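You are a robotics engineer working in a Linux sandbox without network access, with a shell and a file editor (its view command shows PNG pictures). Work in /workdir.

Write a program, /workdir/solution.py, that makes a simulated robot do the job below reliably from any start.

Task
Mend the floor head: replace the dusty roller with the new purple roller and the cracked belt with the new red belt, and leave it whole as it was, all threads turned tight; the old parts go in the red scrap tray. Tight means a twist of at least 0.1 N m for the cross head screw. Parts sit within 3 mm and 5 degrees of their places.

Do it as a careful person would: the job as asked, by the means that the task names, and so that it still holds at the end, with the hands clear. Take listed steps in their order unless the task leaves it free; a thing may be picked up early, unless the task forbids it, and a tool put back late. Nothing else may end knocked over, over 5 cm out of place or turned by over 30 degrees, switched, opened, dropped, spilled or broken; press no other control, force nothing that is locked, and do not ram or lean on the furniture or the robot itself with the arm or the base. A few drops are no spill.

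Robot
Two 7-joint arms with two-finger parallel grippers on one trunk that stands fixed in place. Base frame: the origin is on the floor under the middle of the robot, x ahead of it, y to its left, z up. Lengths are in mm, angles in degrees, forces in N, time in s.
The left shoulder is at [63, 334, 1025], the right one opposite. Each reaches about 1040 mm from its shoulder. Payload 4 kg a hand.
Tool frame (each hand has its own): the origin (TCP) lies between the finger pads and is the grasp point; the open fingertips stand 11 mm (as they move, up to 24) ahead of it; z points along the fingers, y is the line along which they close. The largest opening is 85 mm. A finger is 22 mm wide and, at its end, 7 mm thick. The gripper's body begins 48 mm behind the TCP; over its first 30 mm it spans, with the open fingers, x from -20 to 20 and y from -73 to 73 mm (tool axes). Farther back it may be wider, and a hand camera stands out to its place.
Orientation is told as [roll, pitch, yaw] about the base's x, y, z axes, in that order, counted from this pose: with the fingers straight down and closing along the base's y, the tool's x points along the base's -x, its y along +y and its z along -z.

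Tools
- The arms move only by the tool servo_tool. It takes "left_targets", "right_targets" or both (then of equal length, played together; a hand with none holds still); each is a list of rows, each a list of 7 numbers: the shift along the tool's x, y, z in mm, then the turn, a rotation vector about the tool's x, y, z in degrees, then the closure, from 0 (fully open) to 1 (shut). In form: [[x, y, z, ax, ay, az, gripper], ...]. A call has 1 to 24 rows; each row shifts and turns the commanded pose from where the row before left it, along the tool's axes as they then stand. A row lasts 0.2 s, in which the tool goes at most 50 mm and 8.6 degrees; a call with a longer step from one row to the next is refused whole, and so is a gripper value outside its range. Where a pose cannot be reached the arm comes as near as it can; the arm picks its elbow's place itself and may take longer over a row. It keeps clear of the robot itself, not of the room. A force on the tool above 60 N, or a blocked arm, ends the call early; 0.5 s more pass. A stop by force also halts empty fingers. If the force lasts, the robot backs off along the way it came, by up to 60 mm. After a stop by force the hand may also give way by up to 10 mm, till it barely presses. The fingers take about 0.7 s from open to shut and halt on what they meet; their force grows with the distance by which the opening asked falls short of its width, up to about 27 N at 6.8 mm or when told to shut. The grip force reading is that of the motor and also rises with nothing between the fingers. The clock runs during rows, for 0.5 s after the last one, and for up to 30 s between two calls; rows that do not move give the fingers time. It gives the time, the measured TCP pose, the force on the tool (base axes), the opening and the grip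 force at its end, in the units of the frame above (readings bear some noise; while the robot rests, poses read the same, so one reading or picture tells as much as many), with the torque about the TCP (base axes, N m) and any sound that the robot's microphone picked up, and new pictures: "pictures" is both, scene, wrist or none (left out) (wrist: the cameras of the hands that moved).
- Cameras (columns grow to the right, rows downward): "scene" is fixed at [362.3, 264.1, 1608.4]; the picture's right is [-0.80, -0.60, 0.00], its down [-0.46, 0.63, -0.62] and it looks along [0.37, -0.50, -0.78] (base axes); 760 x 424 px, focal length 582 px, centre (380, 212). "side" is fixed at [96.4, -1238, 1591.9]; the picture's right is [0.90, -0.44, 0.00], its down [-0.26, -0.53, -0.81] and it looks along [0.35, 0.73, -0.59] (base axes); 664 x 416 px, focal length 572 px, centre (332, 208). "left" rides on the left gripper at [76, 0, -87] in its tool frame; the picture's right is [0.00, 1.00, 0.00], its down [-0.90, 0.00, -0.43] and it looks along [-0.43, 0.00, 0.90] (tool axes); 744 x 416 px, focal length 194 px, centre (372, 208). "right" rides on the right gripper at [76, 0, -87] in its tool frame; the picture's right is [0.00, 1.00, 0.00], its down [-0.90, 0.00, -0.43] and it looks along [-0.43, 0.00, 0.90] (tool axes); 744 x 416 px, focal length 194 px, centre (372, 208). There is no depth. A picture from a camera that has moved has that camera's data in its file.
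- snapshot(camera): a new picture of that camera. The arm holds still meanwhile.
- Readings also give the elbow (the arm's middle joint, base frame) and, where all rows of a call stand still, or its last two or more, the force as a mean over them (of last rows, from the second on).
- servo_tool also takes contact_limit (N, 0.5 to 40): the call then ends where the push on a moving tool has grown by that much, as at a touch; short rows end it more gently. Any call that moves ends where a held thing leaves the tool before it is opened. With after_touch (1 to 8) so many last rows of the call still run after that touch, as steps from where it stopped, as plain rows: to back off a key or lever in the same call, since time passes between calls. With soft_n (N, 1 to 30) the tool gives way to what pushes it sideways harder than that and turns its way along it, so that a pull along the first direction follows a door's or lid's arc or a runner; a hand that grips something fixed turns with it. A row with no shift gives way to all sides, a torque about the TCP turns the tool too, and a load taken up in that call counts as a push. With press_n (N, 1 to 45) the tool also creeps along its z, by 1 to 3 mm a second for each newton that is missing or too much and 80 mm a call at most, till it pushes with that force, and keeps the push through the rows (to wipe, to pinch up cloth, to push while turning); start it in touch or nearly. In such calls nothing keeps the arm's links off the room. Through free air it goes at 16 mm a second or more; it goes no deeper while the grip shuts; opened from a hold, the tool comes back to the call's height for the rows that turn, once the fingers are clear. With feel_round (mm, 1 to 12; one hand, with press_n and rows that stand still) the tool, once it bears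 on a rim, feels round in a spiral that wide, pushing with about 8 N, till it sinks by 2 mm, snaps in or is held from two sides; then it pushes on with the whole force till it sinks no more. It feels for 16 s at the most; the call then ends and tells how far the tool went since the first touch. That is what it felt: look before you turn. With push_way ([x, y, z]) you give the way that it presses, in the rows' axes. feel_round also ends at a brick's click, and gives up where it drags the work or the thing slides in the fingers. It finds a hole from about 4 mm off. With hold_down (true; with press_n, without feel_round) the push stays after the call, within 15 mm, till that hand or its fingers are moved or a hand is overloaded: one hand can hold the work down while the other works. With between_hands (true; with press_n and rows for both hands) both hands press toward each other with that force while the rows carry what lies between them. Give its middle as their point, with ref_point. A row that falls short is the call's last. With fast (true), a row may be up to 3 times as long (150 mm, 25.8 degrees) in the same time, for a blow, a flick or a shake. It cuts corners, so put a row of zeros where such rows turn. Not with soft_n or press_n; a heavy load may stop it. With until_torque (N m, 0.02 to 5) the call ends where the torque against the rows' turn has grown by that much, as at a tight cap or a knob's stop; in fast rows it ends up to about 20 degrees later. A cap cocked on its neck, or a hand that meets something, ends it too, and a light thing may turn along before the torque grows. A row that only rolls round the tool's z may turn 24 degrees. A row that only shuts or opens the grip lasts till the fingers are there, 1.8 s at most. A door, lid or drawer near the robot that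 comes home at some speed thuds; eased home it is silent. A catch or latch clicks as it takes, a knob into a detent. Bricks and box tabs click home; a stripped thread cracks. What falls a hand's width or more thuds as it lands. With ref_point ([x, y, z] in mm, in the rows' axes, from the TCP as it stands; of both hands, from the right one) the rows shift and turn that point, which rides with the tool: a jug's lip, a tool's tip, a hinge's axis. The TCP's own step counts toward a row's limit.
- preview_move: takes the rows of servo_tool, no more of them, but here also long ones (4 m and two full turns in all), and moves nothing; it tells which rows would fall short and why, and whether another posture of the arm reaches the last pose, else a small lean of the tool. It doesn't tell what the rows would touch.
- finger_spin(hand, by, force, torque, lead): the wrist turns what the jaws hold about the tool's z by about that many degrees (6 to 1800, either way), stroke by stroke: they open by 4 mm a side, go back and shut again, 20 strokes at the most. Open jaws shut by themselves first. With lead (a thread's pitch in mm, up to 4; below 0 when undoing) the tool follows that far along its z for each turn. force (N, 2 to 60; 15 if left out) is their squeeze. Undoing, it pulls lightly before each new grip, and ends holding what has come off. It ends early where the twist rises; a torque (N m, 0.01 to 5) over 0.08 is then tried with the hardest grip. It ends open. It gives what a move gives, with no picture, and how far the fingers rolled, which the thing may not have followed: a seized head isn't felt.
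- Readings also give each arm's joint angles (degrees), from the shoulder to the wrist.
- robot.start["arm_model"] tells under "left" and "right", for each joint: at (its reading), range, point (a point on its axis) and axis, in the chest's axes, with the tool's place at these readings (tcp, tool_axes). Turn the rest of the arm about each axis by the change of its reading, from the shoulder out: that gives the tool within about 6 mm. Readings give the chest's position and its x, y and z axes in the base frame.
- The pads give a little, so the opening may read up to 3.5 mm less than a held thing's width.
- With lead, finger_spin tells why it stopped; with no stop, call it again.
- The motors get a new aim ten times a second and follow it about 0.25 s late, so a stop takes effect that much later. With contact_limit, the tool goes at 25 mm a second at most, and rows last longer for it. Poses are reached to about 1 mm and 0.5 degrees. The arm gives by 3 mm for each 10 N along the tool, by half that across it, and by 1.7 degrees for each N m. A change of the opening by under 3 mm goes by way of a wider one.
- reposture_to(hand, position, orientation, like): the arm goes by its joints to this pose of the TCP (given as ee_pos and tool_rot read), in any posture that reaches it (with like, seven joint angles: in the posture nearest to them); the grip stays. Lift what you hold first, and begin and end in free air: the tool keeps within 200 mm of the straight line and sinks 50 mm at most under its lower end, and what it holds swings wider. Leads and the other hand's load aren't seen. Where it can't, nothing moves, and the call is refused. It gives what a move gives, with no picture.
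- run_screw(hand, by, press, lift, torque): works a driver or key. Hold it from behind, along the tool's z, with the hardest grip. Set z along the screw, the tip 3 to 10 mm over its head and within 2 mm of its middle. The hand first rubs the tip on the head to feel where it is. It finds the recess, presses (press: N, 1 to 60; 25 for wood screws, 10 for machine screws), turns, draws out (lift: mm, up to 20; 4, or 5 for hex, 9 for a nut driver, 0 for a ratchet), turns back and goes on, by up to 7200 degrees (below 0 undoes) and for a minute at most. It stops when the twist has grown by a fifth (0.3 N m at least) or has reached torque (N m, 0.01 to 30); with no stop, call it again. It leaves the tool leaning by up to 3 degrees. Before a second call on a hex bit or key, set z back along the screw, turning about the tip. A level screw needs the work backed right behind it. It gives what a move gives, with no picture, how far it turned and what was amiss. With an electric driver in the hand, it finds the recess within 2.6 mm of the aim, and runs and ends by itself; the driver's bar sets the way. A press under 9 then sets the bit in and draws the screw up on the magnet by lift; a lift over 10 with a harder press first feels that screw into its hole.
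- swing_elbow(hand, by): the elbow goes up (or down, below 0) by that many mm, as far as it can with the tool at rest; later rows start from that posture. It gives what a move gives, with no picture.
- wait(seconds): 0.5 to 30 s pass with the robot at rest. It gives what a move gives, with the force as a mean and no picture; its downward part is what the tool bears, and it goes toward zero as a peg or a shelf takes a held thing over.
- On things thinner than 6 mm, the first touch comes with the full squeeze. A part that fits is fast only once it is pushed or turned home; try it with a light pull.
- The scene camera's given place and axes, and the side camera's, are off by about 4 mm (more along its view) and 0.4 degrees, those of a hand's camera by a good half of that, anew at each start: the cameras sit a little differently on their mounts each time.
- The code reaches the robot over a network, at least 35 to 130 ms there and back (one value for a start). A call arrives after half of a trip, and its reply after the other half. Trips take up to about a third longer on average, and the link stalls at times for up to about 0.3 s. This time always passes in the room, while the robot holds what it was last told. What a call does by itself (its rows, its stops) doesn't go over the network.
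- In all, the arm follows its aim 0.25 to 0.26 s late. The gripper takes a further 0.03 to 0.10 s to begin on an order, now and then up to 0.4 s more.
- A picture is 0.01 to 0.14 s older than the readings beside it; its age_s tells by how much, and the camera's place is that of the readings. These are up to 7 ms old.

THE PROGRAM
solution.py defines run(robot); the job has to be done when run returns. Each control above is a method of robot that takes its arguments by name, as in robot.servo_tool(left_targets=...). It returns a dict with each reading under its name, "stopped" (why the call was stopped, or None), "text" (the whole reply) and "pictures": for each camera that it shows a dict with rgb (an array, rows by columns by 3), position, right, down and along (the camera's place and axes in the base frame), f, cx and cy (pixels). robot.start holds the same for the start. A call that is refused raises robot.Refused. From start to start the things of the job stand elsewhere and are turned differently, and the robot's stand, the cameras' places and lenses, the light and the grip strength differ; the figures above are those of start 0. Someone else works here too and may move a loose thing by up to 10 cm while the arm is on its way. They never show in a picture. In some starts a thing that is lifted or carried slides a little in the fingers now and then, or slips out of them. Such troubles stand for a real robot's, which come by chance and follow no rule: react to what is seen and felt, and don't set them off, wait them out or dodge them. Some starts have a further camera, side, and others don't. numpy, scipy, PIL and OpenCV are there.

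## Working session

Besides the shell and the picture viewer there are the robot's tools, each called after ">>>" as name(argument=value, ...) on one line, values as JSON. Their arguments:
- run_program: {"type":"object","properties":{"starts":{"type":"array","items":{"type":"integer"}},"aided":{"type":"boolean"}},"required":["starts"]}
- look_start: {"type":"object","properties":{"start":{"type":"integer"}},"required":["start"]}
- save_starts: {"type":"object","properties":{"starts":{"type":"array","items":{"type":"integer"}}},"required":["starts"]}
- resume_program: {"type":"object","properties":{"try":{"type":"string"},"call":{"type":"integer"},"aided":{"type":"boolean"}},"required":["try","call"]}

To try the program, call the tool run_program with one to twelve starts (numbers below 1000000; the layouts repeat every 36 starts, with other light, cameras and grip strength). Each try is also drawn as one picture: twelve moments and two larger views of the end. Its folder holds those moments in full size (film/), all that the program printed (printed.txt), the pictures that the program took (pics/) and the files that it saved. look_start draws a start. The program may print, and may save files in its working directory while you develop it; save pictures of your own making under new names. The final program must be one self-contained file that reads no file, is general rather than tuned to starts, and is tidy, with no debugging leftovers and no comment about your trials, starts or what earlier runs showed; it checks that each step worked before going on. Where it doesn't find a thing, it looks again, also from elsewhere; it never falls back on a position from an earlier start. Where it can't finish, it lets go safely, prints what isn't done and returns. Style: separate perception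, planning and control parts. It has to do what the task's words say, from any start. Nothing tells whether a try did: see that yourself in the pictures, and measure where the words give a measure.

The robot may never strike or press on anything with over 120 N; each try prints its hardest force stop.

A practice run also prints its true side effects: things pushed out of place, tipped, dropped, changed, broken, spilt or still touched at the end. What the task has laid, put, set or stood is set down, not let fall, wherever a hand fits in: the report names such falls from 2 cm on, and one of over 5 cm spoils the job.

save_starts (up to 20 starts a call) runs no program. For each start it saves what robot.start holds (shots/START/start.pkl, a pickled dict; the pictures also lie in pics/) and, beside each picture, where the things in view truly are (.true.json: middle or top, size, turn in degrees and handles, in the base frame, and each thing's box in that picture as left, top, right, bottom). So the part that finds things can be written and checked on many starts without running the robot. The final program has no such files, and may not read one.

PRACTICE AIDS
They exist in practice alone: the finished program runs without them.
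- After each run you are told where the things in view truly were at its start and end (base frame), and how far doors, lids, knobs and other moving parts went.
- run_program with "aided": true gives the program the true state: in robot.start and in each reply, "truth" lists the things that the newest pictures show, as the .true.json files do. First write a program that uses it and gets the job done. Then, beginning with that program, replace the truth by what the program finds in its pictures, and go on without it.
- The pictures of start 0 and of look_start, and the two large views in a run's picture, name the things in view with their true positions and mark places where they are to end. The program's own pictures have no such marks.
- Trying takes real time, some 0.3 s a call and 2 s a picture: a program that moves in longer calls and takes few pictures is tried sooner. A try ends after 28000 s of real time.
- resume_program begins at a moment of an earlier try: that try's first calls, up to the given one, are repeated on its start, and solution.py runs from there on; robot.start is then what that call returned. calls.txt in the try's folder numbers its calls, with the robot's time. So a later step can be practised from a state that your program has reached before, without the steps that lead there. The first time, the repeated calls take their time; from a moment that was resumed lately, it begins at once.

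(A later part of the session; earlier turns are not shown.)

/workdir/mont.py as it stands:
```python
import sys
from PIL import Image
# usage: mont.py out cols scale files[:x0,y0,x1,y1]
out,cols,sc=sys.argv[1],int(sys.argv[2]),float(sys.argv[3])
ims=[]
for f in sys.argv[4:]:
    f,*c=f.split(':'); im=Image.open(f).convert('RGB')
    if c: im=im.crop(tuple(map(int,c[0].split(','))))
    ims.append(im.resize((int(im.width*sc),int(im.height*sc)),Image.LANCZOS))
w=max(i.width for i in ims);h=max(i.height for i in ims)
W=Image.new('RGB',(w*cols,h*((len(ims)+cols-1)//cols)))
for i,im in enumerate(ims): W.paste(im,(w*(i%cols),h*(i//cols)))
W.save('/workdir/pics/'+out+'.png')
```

```bash
cd /workdir; for s in 431 432 433 434 435 436 437 438 439 440 441 442; do echo -n "$s waits=$(grep -c ' wait' runs/113_start$s/calls.txt) run_screw=$(grep -c 'run_screw' runs/113_start$s/calls.txt) thud=$(grep -ci 'thud' runs/113_start$s/calls.txt) left=$(grep -ci 'left the' runs/113_start$s/calls.txt)"; echo; done; grep run_screw runs/113_start438/calls.txt | cut -c1-260; echo; grep run_screw runs/113_start431/calls.txt | cut -c1-260; ls runs/113_start438
```

```text
431 waits=0 run_screw=0 thud=0 left=0
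432 waits=0 run_screw=0 thud=0 left=0
433 waits=0 run_screw=0 thud=0 left=0
434 waits=2 run_screw=0 thud=0 left=0
435 waits=0 run_screw=0 thud=0 left=0
436 waits=0 run_screw=0 thud=0 left=0
437 waits=0 run_screw=0 thud=0 left=0
438 waits=0 run_screw=0 thud=0 left=0
439 waits=1 run_screw=0 thud=0 left=0
440 waits=0 run_screw=0 thud=0 left=0
441 waits=0 run_screw=0 thud=0 left=0
442 waits=0 run_screw=0 thud=0 left=0

calls.txt
film
film.png
pics
printed.txt
solution.py
```

View /workdir/runs/113_start438/film.png

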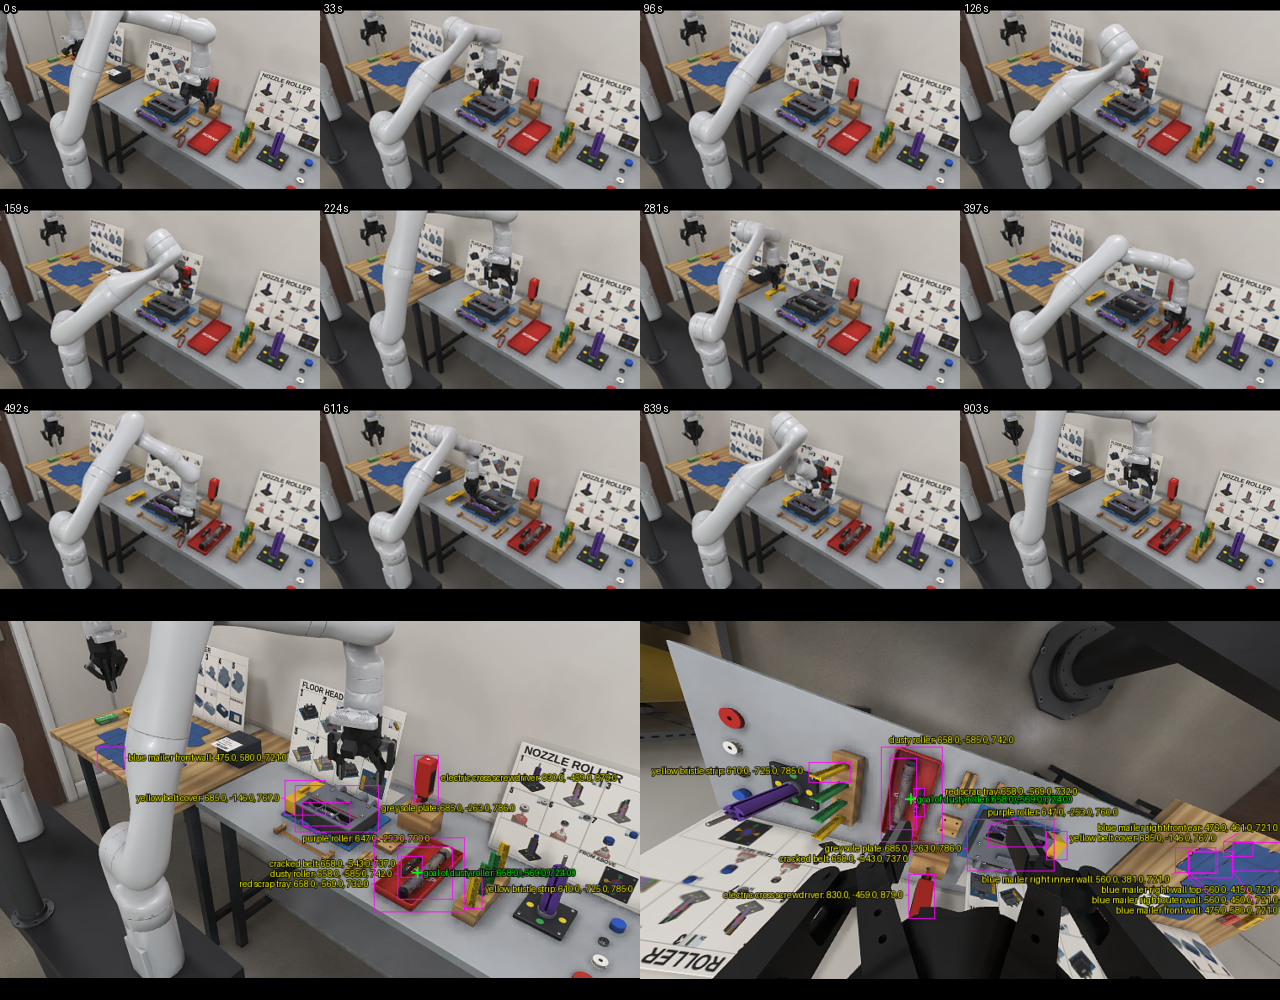

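```bash
cd /workdir; head -5 runs/113_start438/calls.txt | cut -c1-200; awk '{print $2,$3,$4}' runs/113_start438/calls.txt | sed 's/[0-9.]\+//g' | sort | uniq -c; grep -n "run_screw\|\.wait(" solution.py; grep -B3 -A2 ' wait' runs/113_start434/calls.txt | cut -c1-160;  grep -B3 -A2 ' wait' runs/113_start439/calls.txt | cut -c1-160
```

```text
1 2.9 s reposture_to
2 4.6 s reposture_to
3 6.4 s servo_tool
4 6.5 s snapshot
5 8.8 s servo_tool
     17  s preview_move
      2  s reposture_to
    367  s servo_tool
     76  s snapshot
328 690.1 s servo_tool
329 692.2 s servo_tool
330 693.6 s servo_tool
331 695.2 s wait
332 696.2 s servo_tool
333 699.5 s servo_tool
--
356 739.5 s servo_tool
357 742.1 s servo_tool
358 744.2 s servo_tool
359 745.8 s wait
360 747.0 s servo_tool
361 747.7 s preview_move
224 447.6 s servo_tool
225 447.6 s snapshot
226 450.7 s servo_tool
227 452.3 s wait
228 453.2 s servo_tool
229 456.2 s servo_tool
```

```bash
cd /workdir; grep -n "^def \|^class \|^# \|    def " solution.py | cut -c1-110 | awk 'NR>0' | head -220
```

```text
19:# ======================================================================================
20:# Geometry
21:# ======================================================================================
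23:def shift(x=0.0, y=0.0, z=0.0):
29:def turn(x=0.0, y=0.0, z=0.0):
36:def nudge(six):
40:def place(pose):
44:def attitude(pose):
48:def rotvec(pose):
52:def heading(pose, axis=0):
56:def apply(pose, points):
60:def apart(a, b):
69:def lean_and_yaw(pose):
77:def between(a, b, share):
84:def steps(a, b, length, angle):
92:# ======================================================================================
93:# Shapes of the things, each in its own frame
94:# ======================================================================================
98:# colour gives a thing away, shape is its coloured patches, screens are its parts that may hide them,
99:# solids stand for it in clearance checks and rests are the poses in which it can lie on a level.
103:def box(x, y, z, frame=np.eye(4)):
108:def moved(boxes, pose):
112:def corners(solid):
116:def rounded(half_x, half_y, radius, z):
129:def hand_boxes(opening):
147:def belt_segments():
157:def bristle_tufts(row):
164:# The head's frame lies in the middle of the housing's top; its y points to the belt, its x to the wheels.
170:# A roller whose pulley end has not found its slot and lies on top of it.
232:# The old belt has no telling colour; it shows as what has changed since an earlier picture.
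242:# ======================================================================================
243:# Perception
244:# ======================================================================================
248:# For each colour: a mix of the channels that falls across the thing's outline, and a test for its pixels.
258:class View:
261:    def __init__(self, picture, hand, blockers):
275:    def camera(self):
278:    def layer(self, colour):
288:    def compare(self, earlier, level):
297:    def project(self, points):
301:    def on_level(self, pixels, height):
305:    def shows(self, points, blockers=()):
319:def wood(pale):
326:def sample(picture, pixels):
331:def draw(view, parts, pose, zoom=1):
343:def outline(view, parts, pose, blockers):
361:def edge_offsets(view, colour, pixels, normals, reach):
376:def outline_errors(view, shape, pose, blockers, reach):
391:def fit(views, kind, pose, spread, blockers=(), reach=10, calibrate=False):
418:def merit(found):
422:def convincing(found):
426:def blobs(view, colour):
434:def overlap(view, patch, pose, blockers):
446:def extent(kind):
452:def tumbles(kind):
460:def guesses(view, kind, rests):
472:def search(views, kind, levels, blockers=(), last=None, fallen=False):
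490:def freedoms(kind, pose, fallen):
498:def bristle_match(view, pose):
516:def rolled(views, pose, flips=(0, 180)):
518:    def match(candidate):
525:def toppled(views, pose, blockers):
533:def dusty_marks(view, level):
544:def dusty_match(view, marks, middles, axes):
549:    def seen(layer, *offsets):
559:def dusty_roller(views, table):
584:def aimed_by_bit(view, pose):
599:def locate(views, kind, table, blockers, last, fallen):
616:def still_there(view, kind, pose, table, blockers):
625:def in_fingers(view, holder):
643:def driver_in_fingers(view, last):
645:    def refined(pose, depths):
657:def bare_table(views, points, blockers, before):
670:# ======================================================================================
671:# Planning
672:# ======================================================================================
674:# tool is the tool's pose in the thing's frame; cost ranks grasps that are equally clear.
675:# cant is the angle by which the pads meet the thing askew, and by which they then set it straight.
687:# A roller is laid down so that it cannot roll towards the table's edge.
693:def overreach(side, tool):
697:def eased(side, tool):
704:def raised(side, tool, level):
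709:def skin(boxes, spacing=14.0):
719:def distance(points, solid):
726:def hand_sweep(opening):
730:def approach(tool, opening):
735:class Bench:
738:    def __init__(self, head):
748:    def note(self, kind, pose):
753:    def forget(self, kind):
757:    def note_fall(self, kind, pose):
761:    def pose(self, kind):
764:    def map_table(self, views, middle, radius):
773:    def room_at(self, points):
777:    def solids(self, without=None):
781:    def screens(self, kind):
787:    def beside_head(self):
791:    def in_channel(self, roller):
796:    def under_plate(self, kind, pose):
801:    def sweep_from_tray(self, roller):
808:    def in_tray(self, kind):
812:    def backdrop(self):
816:    def clearance(self, points, without=None):
819:    def route(self, side, start, goal, body):
838:    def vantage(self, point, body):
849:    def allows(self, tool, opening):
854:    def ranked(self, kind, pose, grasps):
856:        def worth(grasp):
869:    def meetings(self, tools, giver):
871:        def gap(tool):
877:    def parking(self, kind, grip):
879:        def footprint(solid):
906:    def tray_places(self, kind, grip, aside, now):
913:    def plate_would_bar_belt(self):
920:def rest_for(kind, grip):
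927:def in_place(offset):
933:def canted(angle):
938:def pitched(angle, yaw):
943:def belt_grasps(pose):
967:def fit_for_pulleys(grip):
973:def belt_end_holds(end):
979:def unrolled(pose):
985:def roller_grasps(pose):
998:def fit_for_slots(grip):
1003:def plate_grasps(_):
1009:def cover_grasps(pose):
1015:    def fingers(slant):
1024:def driver_grasps(_):
1028:# ======================================================================================
1029:# Control
1030:# ======================================================================================
1032:# grip is the held thing's pose in the tool frame.
1036:class Setback(Exception):
1040:class Stuck(Setback):
1044:class FellShort(Setback):
1048:class Link:
1051:    def __init__(self, robot):
1055:    def ask(self, control, **arguments):
1061:    def act(self, control, **arguments):
1066:class Hand:
1069:    def __init__(self, link, side):
1077:    def reading(self, name):
1081:    def pose(self):
1086:    def width(self):
1090:    def load_pose(self):
1094:    def load_pose(self, pose):
1098:    def lost_load(self):
1102:    def pinching(self):
1106:    def holds(self, *kinds):
1109:    def body(self):
1113:    def holding_at(self, pose):
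1117:    def rows(self, poses):
1122:    def path(self, targets, pace, swing):
1126:    def reaches(self, *targets):
1130:    def play(self, poses, **options):
1152:    def move(self, *targets, pace=40.0, swing=8.0, touch=None, opening=None, settle=2):
1161:    def shove(self, x=0.0, y=0.0, z=0.0, **options):
1165:    def home_in(self, *targets, point=(0.0, 0.0, FINGERTIP), **options):
1173:    def push(self, way, force, poses, **options):
1177:    def press(self, force, rows, swivel=0.0, **options):
1182:    def reposture(self, pose, joints):
1188:    def grip(self, kind, pose, width):
1195:    def spread(self, opening):
1200:    def release(self, opening):
1205:# ======================================================================================
1206:# Handling: looking, picking up and setting down
1207:# ======================================================================================
1214:# Yaw, lean about x, lean about y and distance of the views that tie each camera to its hand.
1230:class Handler:
1233:    def __init__(self, robot):
1239:    def look(self, hand, at=None):
1249:    def travel(self, hand, goal):
1253:    def can_travel(self, hand, goal, *further):
1258:    def withdraw(self, hand):
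1265:    def survey(self, stops):
1273:    def look_down_on(self, points):
1281:    def look_at(self, pose, all_round=False):
1288:    def look_for_changes(self):
1298:    def spot(self, kind, views):
1306:    def find(self, kind):
1308:        def look_closely():
1325:    def has_moved(self, kind):
1330:    def take(self, kind, grasps):
1357:    def lift(self, hand, height):
1365:    def gauge(self, holder, watcher=None):
1373:    def let_go(self, hand, gap=14, back=45):
1379:    def set_down_here(self, hand):
1383:    def set_down(self, pose, gap, insist):
1397:    def within_reach(self, poses):
1402:    def set_down_at_one_of(self, poses, gap=14):
1412:    def park(self):
1422:    def pick_up(self, kind, grasps, height):
1429:    def recover(self):
1444:# ======================================================================================
1445:# The job
1446:# ======================================================================================
1448:class Job(Handler):
1451:    def __init__(self, robot):
1458:    def calibrate(self, hand, head, views=()):
1472:    def size_up(self):
1500:    def make_room(self):
1512:    def take_driver(self):
1520:    def driver_at(self, point):
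1524:    def gauge_driver(self):
1536:    def push_way_bar(self):
1550:    def set_bit(self, point):
1557:    def bit_height(self):
1561:    def undo_screw(self, point, again):
1570:    def tighten_screw(self, point):
1583:    def turn_screws(self, inward):
1596:    def sink_driver(self, x, y):
1600:        def height():
1617:    def return_driver(self):
1631:    def carry_plate(self, goal):
1644:    def take_off_plate(self):
1656:    def fetch_cover(self, height):
1667:    def take_off_cover(self):
1671:    def eye_way_to_tray(self):
1677:    def scrap(self, aside):
1681:        def places():
```

```bash
cd /workdir; sed -n 1,18p solution.py; sed -n 1205,1230p solution.py; sed -n 1510,1630p solution.py; sed -n 1990,2069p solution.py; cat /tmp/mont.py | head -30; ls runs/113_start434/pics | tr '\n' ' ' | cut -c1-2500
```

```text
"""Mend the floor head: swap its roller and belt, close it and turn its screws tight.

Parts of this file: geometry, shapes of the things, perception, planning, control, the job.
Lengths are in mm, angles in degrees, forces in N. Poses are 4 x 4 matrices in the base frame.
"""
import functools
import itertools
from collections import namedtuple
from contextlib import suppress

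import cv2
import numpy as np
from numpy.linalg import inv, norm
from scipy import ndimage
from scipy.spatial import cKDTree
from scipy.spatial.transform import Rotation


# ======================================================================================
# Handling: looking, picking up and setting down
# ======================================================================================

REST = {"left": shift(430, 400, 1050) @ turn(z=90) @ DOWN, "right": shift(500, -480, 1050) @ turn(z=20) @ DOWN}
REST_JOINTS = {"left": [8, 12, 4, 92, -1, 76, 87], "right": [10, 25, 45, 80, -18, 82, -125]}
SURVEYS = [[shift(x, y, 1010) @ turn(y=-6) @ turn(z=yaw) @ DOWN for x, y, yaw in stops] for stops in (
    ((640, -500, 5), (640, -280, 10), (620, -70, 20)),
    ((560, -30, 30), (700, -200, 20), (700, -420, 10), (560, -620, 5)))]
# Yaw, lean about x, lean about y and distance of the views that tie each camera to its hand.
CALIBRATION = {
    "right": ((10, 0, 0, 165), (90, 0, -28, 185), (180, -25, 0, 180), (180, 30, 0, 180), (270, 0, 0, 175)),
    "left": ((0, -20, -30, 200), (90, -35, 0, 180), (180, 0, -25, 190), (240, -25, -25, 205))}
MEETING = shift(-50, 180, 110)
STAGES = {"left": shift(-70, 235, 140), "right": shift(0, 136, 140)}
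WAY_TO_TRAY = ((-70, -270), (10, -150), (-80, -50), (10, 60), (-70, 150))
HOVER = 40.0
PLATE_LIFT = 11.0
ATTEMPTS = 7
TIGHT = 0.16
SCREW_SEARCH = ((0, 0), (0, 0), (1.3, 0), (-1.3, 0), (0, 1.2), (0, -1.2))
STAND_SEARCH = ((0, 0), (0, 0), (0, 1.5), (1.5, 0), (-1.5, 0), (0, -1.5), (3.5, 0), (-3.5, 0), (0, 3), (0, -3))
ROLLER_WIGGLES = ((1.0, 0), (1.5, 2), (1.5, -4), (2.0, 4), (2.5, -6), (2.5, 6))


class Handler:
    # ---- screws

    def take_driver(self):
        if not self.right.load:
            self.find(DRIVER)
            self.take(DRIVER, driver_grasps)
            if self.driver_home is None:
                self.driver_home = self.right.load_pose
            self.lift(self.right, 90)

    def driver_at(self, point):
        """The tool pose that holds the driver upright with its tip at a point of the head's frame."""
        return self.right.holding_at(self.bench.head @ shift(*(point - DRIVER_TIP)))

    def gauge_driver(self):
        """Measure how the driver sits in the fingers, again if it has swung; its bit shows best over the cover."""
        hand = self.right
        for x in (-62, -62, -35, -62, -90, -62):
            self.travel(hand, self.driver_at(apply(COVER_SEAT, (x, -2.5, 22))))
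            before, pose = hand.load_pose, driver_in_fingers(self.look(hand, DRIVER), hand.load_pose)
            if pose is not None:
                hand.load_pose = pose
                if apart(before, pose)[1] < 3:
                    return
        raise Setback("the screwdriver's bit is not to be seen")

    def push_way_bar(self):
        """The left fingertips push the bar's green end in while the right hand holds the driver out to them."""
        self.gauge_driver()
        driver = self.bench.head @ shift(-65, 118, 216) @ turn(z=80)
        self.travel(self.right, self.right.holding_at(driver))
        bar = shift(*apply(self.right.load_pose, DRIVER_BAR)) @ attitude(driver)
        far, near, home = (bar @ shift(x=gap) @ turn(y=75) @ DOWN @ shift(z=-FINGERTIP) for gap in (130, 40, 5))
        self.left.move(far, near, opening=0)
        self.left.move(home, pace=2, touch=4, settle=0)
        self.driving_in = "click" in self.link.reply["text"]
        self.left.move(far, REST["left"])
        if not self.driving_in:
            raise Setback("the driver's way bar did not click over")

    def set_bit(self, point):
        """Lower the bit onto a screw's head."""
        self.gauge_driver()
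        above, *way_down = (self.driver_at(point + (0, 0, height)) for height in (14, 8, 3, -9))
        self.travel(self.right, above)
        self.right.home_in(*way_down, point=apply(self.right.load.grip, DRIVER_TIP), pace=2, touch=2)

    def bit_height(self):
        """The height of the bit's tip over the top of a tight screw."""
        return apply(inv(self.bench.head) @ self.right.load_pose, DRIVER_TIP)[2] - SCREW_HEADS[0, 2]

    def undo_screw(self, point, again):
        """Pressing runs the driver; a screw that comes out raises the bit. Tell whether the screw is loose."""
        self.set_bit(point)
        heights = []
        while len(heights) < 3 or heights[-1] - heights[-2] > 0.4:
            self.right.press(10, 7)
            heights.append(self.bit_height())
        return heights[-1] - min(heights) > 2 or again and heights[-1] > 0.6

    def tighten_screw(self, point):
        """Run the screw in till the twist rises, which a slow turn of the hand watches for. Tell whether it did."""
        self.set_bit(point + (0, 0, 5))
        heights = [self.bit_height()]
        for rows in (8, 8, 24, 12):
            twisted = self.right.press(10, rows, swivel=-0.2, until_torque=TIGHT)
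            heights.append(self.bit_height())
            if twisted and heights[-1] < 0.5:
                return True
            if len(heights) > 2 and heights[-2] - heights[-1] < 0.5 and not twisted:
                break
        return False

    def turn_screws(self, inward):
        self.take_driver()
        if inward and not self.driving_in:
            self.push_way_bar()
        for number, point in enumerate(SCREW_HEADS):
            for attempt, offset in enumerate(SCREW_SEARCH):
                if self.tight[number] != inward:
                    aim = point + (*offset, 0)
                    self.tight[number] = self.tighten_screw(aim) if inward else not self.undo_screw(aim, attempt > 0)
                    self.right.shove(z=24, pace=6)
            if self.tight[number] != inward:
                raise Setback("a screw does not turn")

    def sink_driver(self, x, y):
        """Lower the bit into the stand's hole, giving way wherever it binds; tell whether it went all the way in."""
        hand = self.right

        def height():
            return hand.pose[2, 3] - target[2, 3]

        self.gauge_driver()
        target = hand.holding_at(self.driver_home @ shift(x, y))
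        self.travel(hand, shift(z=85) @ target)
        hand.home_in(*(shift(z=z) @ target for z in (76, 69, 58, 46)),
                     point=apply(hand.load.grip, DRIVER_TIP), pace=3, touch=3)
        for way_past_rim in ({}, {"feel_round": 2}):
            if 50 < height() < 62:
                hand.press(4, 6, **way_past_rim)
        heights = [50, height()]
        while 4 < heights[-1] < heights[-2] - 0.5:
            hand.move(shift(z=-2 - heights[-1]) @ hand.pose, pace=4, touch=2 * len(heights) + 1)
            heights.append(height())
        return heights[-1] < 10

    def return_driver(self):
        hand = self.right
        if not hand.holds(DRIVER):
            return
        for offset in STAND_SEARCH:
            if self.sink_driver(*offset):
                self.let_go(hand, gap=30, back=70)
                self.withdraw(hand)
                return
            hand.shove(z=self.driver_home[2, 3] + 85 - hand.load_pose[2, 3], pace=8)
        raise Setback("the screwdriver does not go into its stand")

    # ---- taking apart

        self.travel(self.right, self.right.holding_at(self.bench.head @ COVER_SEAT @ shift(0, 3.5, 60)))
        way_down = (3.5, 55), (3.5, 48), (3.5, 18), (0, 15), (0, 12), (0, -2)
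        self.settle(COVER_SEAT, way_down, ((-50, 0, 2.5), (50, 0, 2.5)))

    def put_on_plate(self):
        self.carry_plate(PLATE_SEAT)
        self.settle(PLATE_SEAT, ((0, PLATE_LIFT), (0, 9), (0, 7), (0, -2)), ((0, -50, 5), (0, 50, 5)))

    def steps(self):
        return [
            ("find the floor head", self.size_up),
            ("make room behind it", self.make_room),
            ("undo the screws", lambda: self.turn_screws(inward=False)),
            ("take off the sole plate", self.take_off_plate),
            ("take off the belt cover", self.take_off_cover),
            ("scrap the cracked belt", self.scrap_belt),
            ("scrap the dusty roller", self.scrap_roller),
            ("fit the new roller", self.fit_roller),
            ("fit the new belt", self.fit_belt),
            ("put the belt cover back", self.put_on_cover),
            ("put the sole plate back", self.put_on_plate),
            ("tighten the screws", lambda: self.turn_screws(inward=True)),
            ("put the screwdriver back", self.return_driver),
            ("take the hands clear", lambda: self.withdraw(self.right))]

    # ---- setbacks

    def lay_aside(self):
        """Put down what the right hand holds, so that it can be gripped afresh."""
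        self.return_driver()
        if self.right.holds(PLATE, COVER, ROLLER, BELT):
            self.park()

    def attempt(self, step, attempts=ATTEMPTS):
        """Try a step till it works; if it never does, return the last setback."""
        trouble = None
        for count in range(attempts):
            try:
                if count:
                    self.recover()
                if count % 3 == 2:
                    self.lay_aside()
                step()
                return None
            except Setback as setback:
                trouble = setback
        return trouble

    def put_away(self):
        """Bring what the hands hold to its stand or to a free place on the table."""
        if self.left.holds(BELT) and not self.right.load:
            self.take_belt_back()
        self.return_driver()
        if self.right.load:
            self.park()

    def clear_hands(self):
        """Set down on the spot what is still held, and take the hands clear."""
        for hand in (self.left, self.right):
            if hand.load:
                self.set_down_here(hand)
            self.withdraw(hand)

    def leave_off(self):
        if self.bench:
            self.attempt(self.put_away, attempts=2)
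            self.attempt(self.clear_hands, attempts=2)


def run(robot):
    job = Job(robot)
    steps_left = job.steps()
    while steps_left:
        trouble = job.attempt(steps_left[0][1])
        if trouble:
            job.leave_off()
            print(f"Stopped because {trouble}. Not done: {'; '.join(name for name, _ in steps_left)}.")
            return
        steps_left.pop(0)
    print("The floor head is mended.")
import sys,glob,os
from PIL import Image, ImageDraw
d=sys.argv[1]; calls=[int(x) for x in sys.argv[3:]]
snaps=[int(l.split()[0]) for l in open(d+'/calls.txt') if 'snapshot' in l]
pics=sorted(p for p in glob.glob(d+'/pics/*.png') if not os.path.basename(p).startswith('000_'))
print(len(snaps),len(pics))
ims=[]
for c in calls:
    im=Image.open(pics[snaps.index(c)]).convert('RGB'); ImageDraw.Draw(im).text((5,5),f"{c} {os.path.basename(pics[snaps.index(c)])}",fill=(255,255,0)); ims.append(im)
w,h=ims[0].size
M=Image.new('RGB',(w*2,h*((len(ims)+1)//2)))
for i,im in enumerate(ims): M.paste(im,((i%2)*w,(i//2)*h))
M.save(sys.argv[2])
000_left.json 000_left.png 000_right.json 000_right.png 000_scene.json 000_scene.png 000_side.json 000_side.png 005_right.json 005_right.png 007_right.json 007_right.png 009_right.json 009_right.png 013_right.json 013_right.png 015_right.json 015_right.png 018_right.json 018_right.png 020_right.json 020_right.png 023_right.json 023_right.png 029_left.json 029_left.png 031_left.json 031_left.png 034_left.json 034_left.png 036_left.json 036_left.png 041_right.json 041_right.png 044_right.json 044_right.png 046_right.json 046_right.png 048_right.json 048_right.png 051_right.json 051_right.png 053_right.json 053_right.png 058_right.json 058_right.png 068_right.json 068_right.png 082_right.json 082_right.png 095_right.json 095_right.png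 108_right.json 108_right.png 121_right.json 121_right.png 135_right.json 135_right.png 137_right.json 137_right.png 141_right.json 141_right.png 155_right.json 155_right.png 157_right.json 157_right.png 162_right.json 162_right.png 171_right.json 171_right.png 173_right.json 173_right.png 183_right.json 183_right.png 185_right.json 185_right.png 187_right.json 187_right.png 189_right.json 189_right.png 192_right.json 192_right.png 206_right.json 206_right.png 215_right.json 215_right.png 217_right.json 217_right.png 238_right.json 238_right.png 247_right.json 247_right.png 249_right.json 249_right.png 255_right.json 255_right.png 262_right.json 262_right.png 264_right.json 264_right.png 287_right.json 287_right.png 289_right.json 289_right.png 291_right.json 291_right.png 293_right.json 293_right.png 299_right.json 299_right.png 308_right.json 308_right.png 324_right.json 324_right.png 345_left.json 345_left.png 360_right.json 360_right.png 362_right.json 362_right.png 364_right.json 364_right.png 366_right.json 366_right.png 370_right.json 370_right.png 382_right.json 382_right.png 384_right.json 384_right.png 388_right.json 388_right.png 396_right.json 396_right.png 414_right.json 414_right.png 416_right.json 416_right.png 420_right.json 420_right.png 428_right.json 428_right.png 447_right.json 447_right.png 449_right.json 449_right.png 451_right.json 451_right.png 454_right.json 454_right.png 458_right.json 458_right.png 466_right.json 466_right.png 484_right.json 484_right.png 486_right.json 486_right.png 488_right.json 488_right.png 490_right.json 490_right.png 494_right.json 494_right.png 502_right.json 502_right.png 511_right.json 511_right.png 521_right.json 521_right.png 532_right.json 532_right.png 542_right.json 542_r
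```

>>> run_program(starts=[443,444,445,446,447,448,449,450,451,452,453,454])

```text
start 443: the program ran to its end; ended at 959 s after 489 calls; force stops 0; side effects: none; picture: runs/114_start443/film.png
truly, at the start (base frame, mm): purple roller middle [552.0, -248.0, 743.0], turned -90.0 degrees; red belt middle [503.0, -303.0, 724.0], turned -38.0 degrees; yellow belt cover middle [685.0, -146.0, 767.0], turned -90.0 degrees; grey sole plate middle [685.0, -263.0, 786.0], turned -90.0 degrees; cross head screw middle [693.0, -188.0, 781.0], turned -90.0 degrees; cross head screw middle [741.0, -205.0, 781.0], turned -90.0 degrees; dusty roller middle [647.0, -253.0, 760.0], turned -90.0 degrees; scrap top [658.0, -570.0, 724.0], turned -90.0 degrees; red scrap tray middle [658.0, -570.0, 732.0], turned -90.0 degrees; electric cross screwdriver middle [829.0, -460.0, 879.0], turned -90.0 degrees; yellow bristle strip middle [610.0, -725.0, 785.0], turned -90.0 degrees; green bristle strip middle [660.0, -725.0, 785.0], turned -90.0 degrees; green bristle strip middle [710.0, -725.0, 785.0], turned -90.0 degrees
truly, at the end (base frame, mm): purple roller middle [647.0, -253.0, 760.0], turned -90.0 degrees; red belt middle [676.0, -148.0, 760.0], turned -88.0 degrees; yellow belt cover middle [685.0, -146.0, 767.0], turned -90.0 degrees; grey sole plate middle [685.0, -263.0, 786.0], turned -90.0 degrees; cross head screw middle [693.0, -188.0, 781.0], turned 140.0 degrees; cross head screw middle [741.0, -205.0, 781.0], turned -122.0 degrees; dusty roller middle [658.0, -590.0, 742.0], turned 0.0 degrees; cracked belt middle [659.0, -541.0, 737.0], turned -90.0 degrees; scrap top [658.0, -569.0, 724.0], turned -90.0 degrees; blue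 mailer right front ear middle [477.0, 461.0, 721.0], turned to -0.0 degrees (shut 90.0, open 0.0); blue mailer right inner wall middle [560.0, 381.0, 721.0], turned to 0.0 degrees (shut 90.0, open 0.0); blue mailer right wall top middle [560.0, 415.0, 721.0], turned to 0.0 degrees (shut 90.0, open 0.0); blue mailer right outer wall middle [560.0, 450.0, 721.0], turned to -0.0 degrees (shut 90.0, open 0.0); electric cross screwdriver middle [830.0, -462.0, 879.0], turned -90.0 degrees; red scrap tray middle [658.0, -569.0, 732.0], turned -90.0 degrees; yellow bristle strip middle [610.0, -725.0, 785.0], turned -90.0 degrees
truly, parts that move: blue mailer right front ear turns from 90 (shut) to 0 (open) degrees: -0 at the start, -0 to -0 on the way, -0 at the end; blue mailer right wall top turns from 90 (shut) to 0 (open) degrees: 0 at the start, 0 to 0 on the way, 0 at the end; blue mailer right inner wall turns from 90 (shut) to 0 (open) degrees: 0 at the start, 0 to 0 on the way, 0 at the end; blue mailer right outer wall turns from 90 (shut) to 0 (open) degrees: -0 at the start, -0 to -0 on the way, -0 at the end; blue mailer front wall turns from 90 (shut) to 0 (open) degrees: 0 at the start, 0 to 0 on the way, 0 at the end; way bar (green end pushed in: it drives in; red: o slides from -5 (shut) to 5 (open) mm: -5 at the start, -5 to 5 on the way, 5 at the end; electric cross screwdriver shaft turns from 0 (shut) to 360 (open) degrees: 0 at the start, 0 to 13427.8 on the way, 6284.6 at the end
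The floor head is mended.

start 444: the program ran to its end; ended at 860 s after 453 calls; force stops 0; side effects: none; picture: runs/114_start444/film.png
truly, at the start (base frame, mm): purple roller middle [552.0, -248.0, 743.0], turned -90.0 degrees; red belt middle [629.0, -394.0, 724.0], turned -94.0 degrees; yellow belt cover middle [685.0, -146.0, 767.0], turned -90.0 degrees; grey sole plate middle [685.0, -263.0, 786.0], turned -90.0 degrees; dusty roller middle [647.0, -253.0, 760.0], turned -90.0 degrees; scrap top [658.0, -570.0, 724.0], turned -90.0 degrees; yellow bristle strip middle [610.0, -725.0, 785.0], turned -90.0 degrees; green bristle strip middle [660.0, -725.0, 785.0], turned -90.0 degrees; red scrap tray middle [658.0, -570.0, 732.0], turned -90.0 degrees; electric cross screwdriver middle [829.0, -460.0, 879.0], turned -90.0 degrees; green bristle strip middle [710.0, -725.0, 785.0], turned -90.0 degrees; way bar (green end pushed in: it drives in; red: o middle [834.0, -460.0, 828.0], slid to -5.0 (shut -5.0, open 5.0); address label middle [713.0, 250.0, 795.0], turned -90.0 degrees; yellow bristle strip middle [760.0, -725.0, 785.0], turned -90.0 degrees
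truly, at the end (base frame, mm): purple roller middle [647.0, -253.0, 760.0], turned -90.0 degrees; red belt middle [676.0, -149.0, 760.0], turned -89.0 degrees; yellow belt cover middle [685.0, -146.0, 767.0], turned -90.0 degrees; grey sole plate middle [685.0, -263.0, 786.0], turned -90.0 degrees; cross head screw middle [693.0, -188.0, 781.0], turned -6.0 degrees; dusty roller middle [659.0, -592.0, 742.0], turned 0.0 degrees; cracked belt middle [659.0, -542.0, 737.0], turned -90.0 degrees; scrap top [658.0, -571.0, 724.0], turned -90.0 degrees; blue mailer right front ear middle [477.0, 461.0, 721.0], turned to -0.0 degrees (shut 90.0, open 0.0); blue mailer right wall top middle [560.0, 415.0, 721.0], turned to 0.0 degrees (shut 90.0, open 0.0); blue mailer right inner wall middle [560.0, 381.0, 721.0], turned to 0.0 degrees (shut 90.0, open 0.0); blue mailer right outer wall middle [560.0, 450.0, 721.0], turned to -0.0 degrees (shut 90.0, open 0.0); electric cross screwdriver middle [829.0, -460.0, 879.0], turned -90.0 degrees; red scrap tray middle [658.0, -571.0, 732.0], turned -90.0 degrees; blue mailer front wall middle [475.0, 580.0, 721.0], turned to 0.0 degrees (shut 90.0, open 0.0); yellow bristle strip middle [610.0, -725.0, 785.0], turned -90.0 degrees
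truly, parts that move: way bar (green end pushed in: it drives in; red: o slides from -5 (shut) to 5 (open) mm: -5 at the start, -5 to 5 on the way, 5 at the end; blue mailer right front ear turns from 90 (shut) to 0 (open) degrees: -0 at the start, -0 to -0 on the way, -0 at the end; blue mailer right wall top turns from 90 (shut) to 0 (open) degrees: 0 at the start, 0 to 0 on the way, 0 at the end; blue mailer right inner wall turns from 90 (shut) to 0 (open) degrees: 0 at the start, 0 to 0 on the way, 0 at the end; blue mailer right outer wall turns from 90 (shut) to 0 (open) degrees: -0 at the start, -0 to -0 on the way, -0 at the end; blue mailer front wall turns from 90 (shut) to 0 (open) degrees: 0 at the start, 0 to 0 on the way, 0 at the end; blue mailer right back ear turns from 90 (shut) to 0 (open) degrees: 0 at the start, 0 to 0 on the way, 0 at the end; electric cross screwdriver shaft turns from 0 (shut) to 360 (open) degrees: 0 at the start, 0 to 11117.8 on the way, 4069.8 at the end
The floor head is mended.

start 445: the program ran to its end; ended at 893 s after 466 calls; force stops 0; side effects: none; picture: runs/114_start445/film.png
truly, at the start (base frame, mm): purple roller middle [552.0, -298.0, 743.0], turned -90.0 degrees; red belt middle [753.0, -462.0, 733.0], turned 52.0 degrees; yellow belt cover middle [685.0, -196.0, 767.0], turned -90.0 degrees; grey sole plate middle [685.0, -313.0, 786.0], turned -90.0 degrees; dusty roller middle [647.0, -303.0, 760.0], turned -90.0 degrees; scrap top [658.0, -620.0, 724.0], turned -90.0 degrees; address label middle [713.0, 200.0, 795.0], turned -90.0 degrees; yellow bristle strip middle [610.0, -775.0, 785.0], turned -90.0 degrees; label feeder middle [761.0, 200.0, 757.0], turned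 -90.0 degrees; red scrap tray middle [658.0, -620.0, 732.0], turned -90.0 degrees
truly, at the end (base frame, mm): purple roller middle [647.0, -303.0, 760.0], turned -90.0 degrees; red belt middle [676.0, -199.0, 760.0], turned -90.0 degrees; yellow belt cover middle [685.0, -196.0, 767.0], turned -90.0 degrees; grey sole plate middle [685.0, -314.0, 786.0], turned -90.0 degrees; cross head screw middle [693.0, -238.0, 781.0], turned -40.0 degrees; dusty roller middle [656.0, -641.0, 743.0], turned 180.0 degrees; cracked belt middle [657.0, -594.0, 737.0], turned -90.0 degrees; scrap top [658.0, -620.0, 724.0], turned -90.0 degrees; blue mailer right front ear middle [477.0, 411.0, 721.0], turned to -0.0 degrees (shut 90.0, open 0.0); blue mailer right outer wall middle [560.0, 400.0, 721.0], turned to -0.0 degrees (shut 90.0, open 0.0); blue mailer front wall middle [475.0, 530.0, 721.0], turned to 0.0 degrees (shut 90.0, open 0.0); blue mailer right wall top middle [560.0, 365.0, 721.0], turned to 0.0 degrees (shut 90.0, open 0.0); blue mailer right inner wall middle [560.0, 331.0, 721.0], turned to 0.0 degrees (shut 90.0, open 0.0); electric cross screwdriver middle [830.0, -510.0, 879.0], turned -91.0 degrees; blue mailer middle [560.0, 530.0, 721.0], turned -90.0 degrees; red scrap tray middle [658.0, -620.0, 732.0], turned -90.0 degrees
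truly, parts that move: blue mailer right front ear turns from 90 (shut) to 0 (open) degrees: -0 at the start, -0 to -0 on the way, -0 at the end; blue mailer right outer wall turns from 90 (shut) to 0 (open) degrees: -0 at the start, -0 to -0 on the way, -0 at the end; blue mailer right wall top turns from 90 (shut) to 0 (open) degrees: 0 at the start, 0 to 0 on the way, 0 at the end; blue mailer front wall turns from 90 (shut) to 0 (open) degrees: 0 at the start, 0 to 0 on the way, 0 at the end; blue mailer right inner wall turns from 90 (shut) to 0 (open) degrees: 0 at the start, 0 to 0 on the way, 0 at the end; blue mailer right back ear turns from 90 (shut) to 0 (open) degrees: 0 at the start, 0 to 0 on the way, 0 at the end; blue mailer back wall turns from 90 (shut) to 0 (open) degrees: -0 at the start, -0 to -0 on the way, -0 at the end; blue mailer left front ear turns from 90 (shut) to 0 (open) degrees: -0 at the start, -0 to -0 on the way, -0 at the end
The floor head is mended.

start 446: the program ran to its end; ended at 921 s after 476 calls; force stops 0; side effects: none; picture: runs/114_start446/film.png
truly, at the start (base frame, mm): purple roller middle [552.0, -248.0, 743.0], turned -90.0 degrees; red belt middle [627.0, -402.0, 733.0], turned -84.0 degrees; yellow belt cover middle [685.0, -146.0, 767.0], turned -90.0 degrees; grey sole plate middle [685.0, -263.0, 786.0], turned -90.0 degrees; dusty roller middle [647.0, -253.0, 760.0], turned -90.0 degrees; scrap top [658.0, -570.0, 724.0], turned -90.0 degrees; electric cross screwdriver middle [829.0, -460.0, 879.0], turned -90.0 degrees; red scrap tray middle [658.0, -570.0, 732.0], turned -90.0 degrees; yellow bristle strip middle [610.0, -725.0, 785.0], turned -90.0 degrees; green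 bristle strip middle [660.0, -725.0, 785.0], turned -90.0 degrees; green bristle strip middle [710.0, -725.0, 785.0], turned -90.0 degrees; yellow bristle strip middle [760.0, -725.0, 785.0], turned -90.0 degrees
truly, at the end (base frame, mm): purple roller middle [647.0, -253.0, 760.0], turned -90.0 degrees; red belt middle [676.0, -149.0, 760.0], turned -90.0 degrees; yellow belt cover middle [685.0, -146.0, 767.0], turned -90.0 degrees; grey sole plate middle [685.0, -263.0, 786.0], turned -90.0 degrees; cross head screw middle [693.0, -188.0, 781.0], turned 104.0 degrees; dusty roller middle [658.0, -587.0, 743.0], turned 180.0 degrees; cracked belt middle [656.0, -546.0, 737.0], turned -90.0 degrees; scrap top [658.0, -571.0, 724.0], turned -90.0 degrees; blue mailer right front ear middle [477.0, 461.0, 721.0], turned to -0.0 degrees (shut 90.0, open 0.0); blue mailer right wall top middle [560.0, 415.0, 721.0], turned to 0.0 degrees (shut 90.0, open 0.0); blue mailer right inner wall middle [560.0, 381.0, 721.0], turned to 0.0 degrees (shut 90.0, open 0.0); blue mailer right outer wall middle [560.0, 450.0, 721.0], turned to -0.0 degrees (shut 90.0, open 0.0); electric cross screwdriver middle [831.0, -460.0, 879.0], turned -90.0 degrees; blue mailer front wall middle [475.0, 580.0, 721.0], turned to 0.0 degrees (shut 90.0, open 0.0); red scrap tray middle [658.0, -571.0, 732.0], turned -90.0 degrees; yellow bristle strip middle [610.0, -725.0, 785.0], turned -90.0 degrees
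truly, parts that move: blue mailer right front ear turns from 90 (shut) to 0 (open) degrees: -0 at the start, -0 to -0 on the way, -0 at the end; blue mailer right wall top turns from 90 (shut) to 0 (open) degrees: 0 at the start, 0 to 0 on the way, 0 at the end; blue mailer right inner wall turns from 90 (shut) to 0 (open) degrees: 0 at the start, 0 to 0 on the way, 0 at the end; blue mailer right outer wall turns from 90 (shut) to 0 (open) degrees: -0 at the start, -0 to -0 on the way, -0 at the end; blue mailer front wall turns from 90 (shut) to 0 (open) degrees: 0 at the start, 0 to 0 on the way, 0 at the end; way bar (green end pushed in: it drives in; red: o slides from -5 (shut) to 5 (open) mm: -5 at the start, -5 to 5 on the way, 5 at the end; electric cross screwdriver shaft turns from 0 (shut) to 360 (open) degrees: 0 at the start, 0 to 11321.6 on the way, 1773.5 at the end; blue mailer right back ear turns from 90 (shut) to 0 (open) degrees: 0 at the start, 0 to 0 on the way, 0 at the end
The floor head is mended.

start 447: the program ran to its end; ended at 900 s after 460 calls; force stops 0; side effects: none; picture: runs/114_start447/film.png
truly, at the start (base frame, mm): purple roller middle [717.0, -46.0, 738.0], turned -3.0 degrees; red belt middle [582.0, -404.0, 724.0], turned -30.0 degrees; yellow belt cover middle [685.0, -146.0, 767.0], turned -90.0 degrees; grey sole plate middle [685.0, -263.0, 786.0], turned -90.0 degrees; cross head screw middle [693.0, -188.0, 781.0], turned -90.0 degrees; cross head screw middle [693.0, -354.0, 781.0], turned -90.0 degrees; cross head screw middle [741.0, -205.0, 781.0], turned -90.0 degrees; cross head screw middle [741.0, -340.0, 781.0], turned -90.0 degrees; dusty roller middle [647.0, -253.0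, 760.0], turned -90.0 degrees; scrap top [658.0, -570.0, 724.0], turned -90.0 degrees; red scrap tray middle [658.0, -570.0, 732.0], turned -90.0 degrees; electric cross screwdriver middle [829.0, -460.0, 879.0], turned -90.0 degrees; yellow bristle strip middle [610.0, -725.0, 785.0], turned -90.0 degrees; green bristle strip middle [660.0, -725.0, 785.0], turned -90.0 degrees; green bristle strip middle [710.0, -725.0, 785.0], turned -90.0 degrees; electric cross screwdriver shaft middle [828.0, -460.0, 775.0], turned to 0.0 degrees (shut 0.0, open 360.0)
truly, at the end (base frame, mm): purple roller middle [647.0, -254.0, 760.0], turned -90.0 degrees; red belt middle [676.0, -149.0, 760.0], turned -88.0 degrees; yellow belt cover middle [685.0, -146.0, 767.0], turned -90.0 degrees; grey sole plate middle [685.0, -263.0, 786.0], turned -90.0 degrees; cross head screw middle [693.0, -188.0, 781.0], turned -5.0 degrees; cross head screw middle [693.0, -354.0, 781.0], turned 70.0 degrees; cross head screw middle [741.0, -205.0, 781.0], turned 45.0 degrees; cross head screw middle [741.0, -340.0, 781.0], turned -4.0 degrees; dusty roller middle [659.0, -590.0, 743.0], turned 0.0 degrees; cracked belt middle [657.0, -544.0, 737.0], turned -90.0 degrees; scrap top [658.0, -571.0, 724.0], turned -90.0 degrees; blue mailer right front ear middle [477.0, 461.0, 721.0], turned to -0.0 degrees (shut 90.0, open 0.0); blue mailer right wall top middle [560.0, 415.0, 721.0], turned to 0.0 degrees (shut 90.0, open 0.0); blue mailer right inner wall middle [560.0, 381.0, 721.0], turned to 0.0 degrees (shut 90.0, open 0.0); blue mailer right outer wall middle [560.0, 450.0, 721.0], turned to -0.0 degrees (shut 90.0, open 0.0); electric cross screwdriver middle [830.0, -460.0, 879.0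], turned -90.0 degrees
truly, parts that move: electric cross screwdriver shaft turns from 0 (shut) to 360 (open) degrees: 0 at the start, 0 to 11277.8 on the way, 4308.3 at the end; blue mailer right front ear turns from 90 (shut) to 0 (open) degrees: -0 at the start, -0 to -0 on the way, -0 at the end; blue mailer right wall top turns from 90 (shut) to 0 (open) degrees: 0 at the start, 0 to 0 on the way, 0 at the end; blue mailer right inner wall turns from 90 (shut) to 0 (open) degrees: 0 at the start, 0 to 0 on the way, 0 at the end; blue mailer right outer wall turns from 90 (shut) to 0 (open) degrees: -0 at the start, -0 to -0 on the way, -0 at the end; way bar (green end pushed in: it drives in; red: o slides from -5 (shut) to 5 (open) mm: -5 at the start, -5 to 5 on the way, 5 at the end; blue mailer front wall turns from 90 (shut) to 0 (open) degrees: 0 at the start, 0 to 0 on the way, 0 at the end
The floor head is mended.

start 448: the program ran to its end; ended at 1165 s after 599 calls; force stops 0; side effects: none; picture: runs/114_start448/film.png
truly, at the start (base frame, mm): purple roller middle [552.0, -248.0, 743.0], turned -90.0 degrees; red belt middle [827.0, -327.0, 724.0], turned 52.0 degrees; yellow belt cover middle [685.0, -146.0, 767.0], turned -90.0 degrees; grey sole plate middle [685.0, -263.0, 786.0], turned -90.0 degrees; cross head screw middle [693.0, -188.0, 781.0], turned -90.0 degrees; cross head screw middle [693.0, -354.0, 781.0], turned -90.0 degrees; cross head screw middle [741.0, -205.0, 781.0], turned -90.0 degrees; cross head screw middle [741.0, -340.0, 781.0], turned -90.0 degrees; dusty roller middle [647.0, -253.0, 760.0], turned -90.0 degrees; scrap top [658.0, -570.0, 724.0], turned -90.0 degrees; electric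 cross screwdriver middle [829.0, -460.0, 879.0], turned -90.0 degrees; red scrap tray middle [658.0, -570.0, 732.0], turned -90.0 degrees; way bar (green end pushed in: it drives in; red: o middle [834.0, -460.0, 828.0], slid to -5.0 (shut -5.0, open 5.0); yellow bristle strip middle [610.0, -725.0, 785.0], turned -90.0 degrees; green bristle strip middle [660.0, -725.0, 785.0], turned -90.0 degrees; electric cross screwdriver shaft middle [828.0, -460.0, 775.0], turned to 0.0 degrees (shut 0.0, open 360.0)
truly, at the end (base frame, mm): purple roller middle [647.0, -254.0, 760.0], turned -90.0 degrees; red belt middle [676.0, -149.0, 760.0], turned -89.0 degrees; yellow belt cover middle [685.0, -146.0, 767.0], turned -90.0 degrees; grey sole plate middle [685.0, -263.0, 786.0], turned -90.0 degrees; cross head screw middle [693.0, -188.0, 781.0], turned -7.0 degrees; cross head screw middle [741.0, -205.0, 781.0], turned -61.0 degrees; cross head screw middle [741.0, -340.0, 781.0], turned -74.0 degrees; dusty roller middle [663.0, -592.0, 742.0], turned -179.0 degrees; cracked belt middle [661.0, -544.0, 737.0], turned -89.0 degrees; scrap top [658.0, -571.0, 724.0], turned -90.0 degrees; blue mailer right front ear middle [477.0, 461.0, 721.0], turned to -0.0 degrees (shut 90.0, open 0.0); blue mailer right wall top middle [560.0, 415.0, 721.0], turned to 0.0 degrees (shut 90.0, open 0.0); blue mailer right inner wall middle [560.0, 381.0, 721.0], turned to 0.0 degrees (shut 90.0, open 0.0); blue mailer right outer wall middle [560.0, 450.0, 721.0], turned to -0.0 degrees (shut 90.0, open 0.0); electric cross screwdriver middle [830.0, -460.0, 879.0], turned -90.0 degrees; red scrap tray middle [658.0, -571.0, 732.0], turned -90.0 degrees
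truly, parts that move: way bar (green end pushed in: it drives in; red: o slides from -5 (shut) to 5 (open) mm: -5 at the start, -5 to 5 on the way, 5 at the end; electric cross screwdriver shaft turns from 0 (shut) to 360 (open) degrees: 0 at the start, 0 to 11473.6 on the way, 4407.9 at the end; blue mailer right front ear turns from 90 (shut) to 0 (open) degrees: -0 at the start, -0 to -0 on the way, -0 at the end; blue mailer right wall top turns from 90 (shut) to 0 (open) degrees: 0 at the start, 0 to 0 on the way, 0 at the end; blue mailer right inner wall turns from 90 (shut) to 0 (open) degrees: 0 at the start, 0 to 0 on the way, 0 at the end; blue mailer right outer wall turns from 90 (shut) to 0 (open) degrees: -0 at the start, -0 to -0 on the way, -0 at the end; blue mailer front wall turns from 90 (shut) to 0 (open) degrees: 0 at the start, 0 to 0 on the way, 0 at the end
The floor head is mended.

start 449: the program ran to its end; ended at 875 s after 454 calls; force stops 0; side effects: none; picture: runs/114_start449/film.png
truly, at the start (base frame, mm): purple roller middle [552.0, -248.0, 743.0], turned -90.0 degrees; red belt middle [593.0, -390.0, 724.0], turned -122.0 degrees; yellow belt cover middle [685.0, -146.0, 767.0], turned -90.0 degrees; grey sole plate middle [685.0, -263.0, 786.0], turned -90.0 degrees; dusty roller middle [647.0, -253.0, 760.0], turned -90.0 degrees; scrap top [658.0, -570.0, 724.0], turned -90.0 degrees; electric cross screwdriver middle [829.0, -460.0, 879.0], turned -90.0 degrees; red scrap tray middle [658.0, -570.0, 732.0], turned -90.0 degrees; address label middle [713.0, 250.0, 795.0], turned -90.0 degrees; way bar (green end pushed in: it drives in; red: o middle [834.0, -460.0, 828.0], slid to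 -5.0 (shut -5.0, open 5.0); electric cross screwdriver shaft middle [828.0, -460.0, 775.0], turned to 0.0 degrees (shut 0.0, open 360.0); yellow bristle strip middle [610.0, -725.0, 785.0], turned -90.0 degrees; green bristle strip middle [660.0, -725.0, 785.0], turned -90.0 degrees; label feeder middle [761.0, 250.0, 757.0], turned -90.0 degrees; green bristle strip middle [710.0, -725.0, 785.0], turned -90.0 degrees
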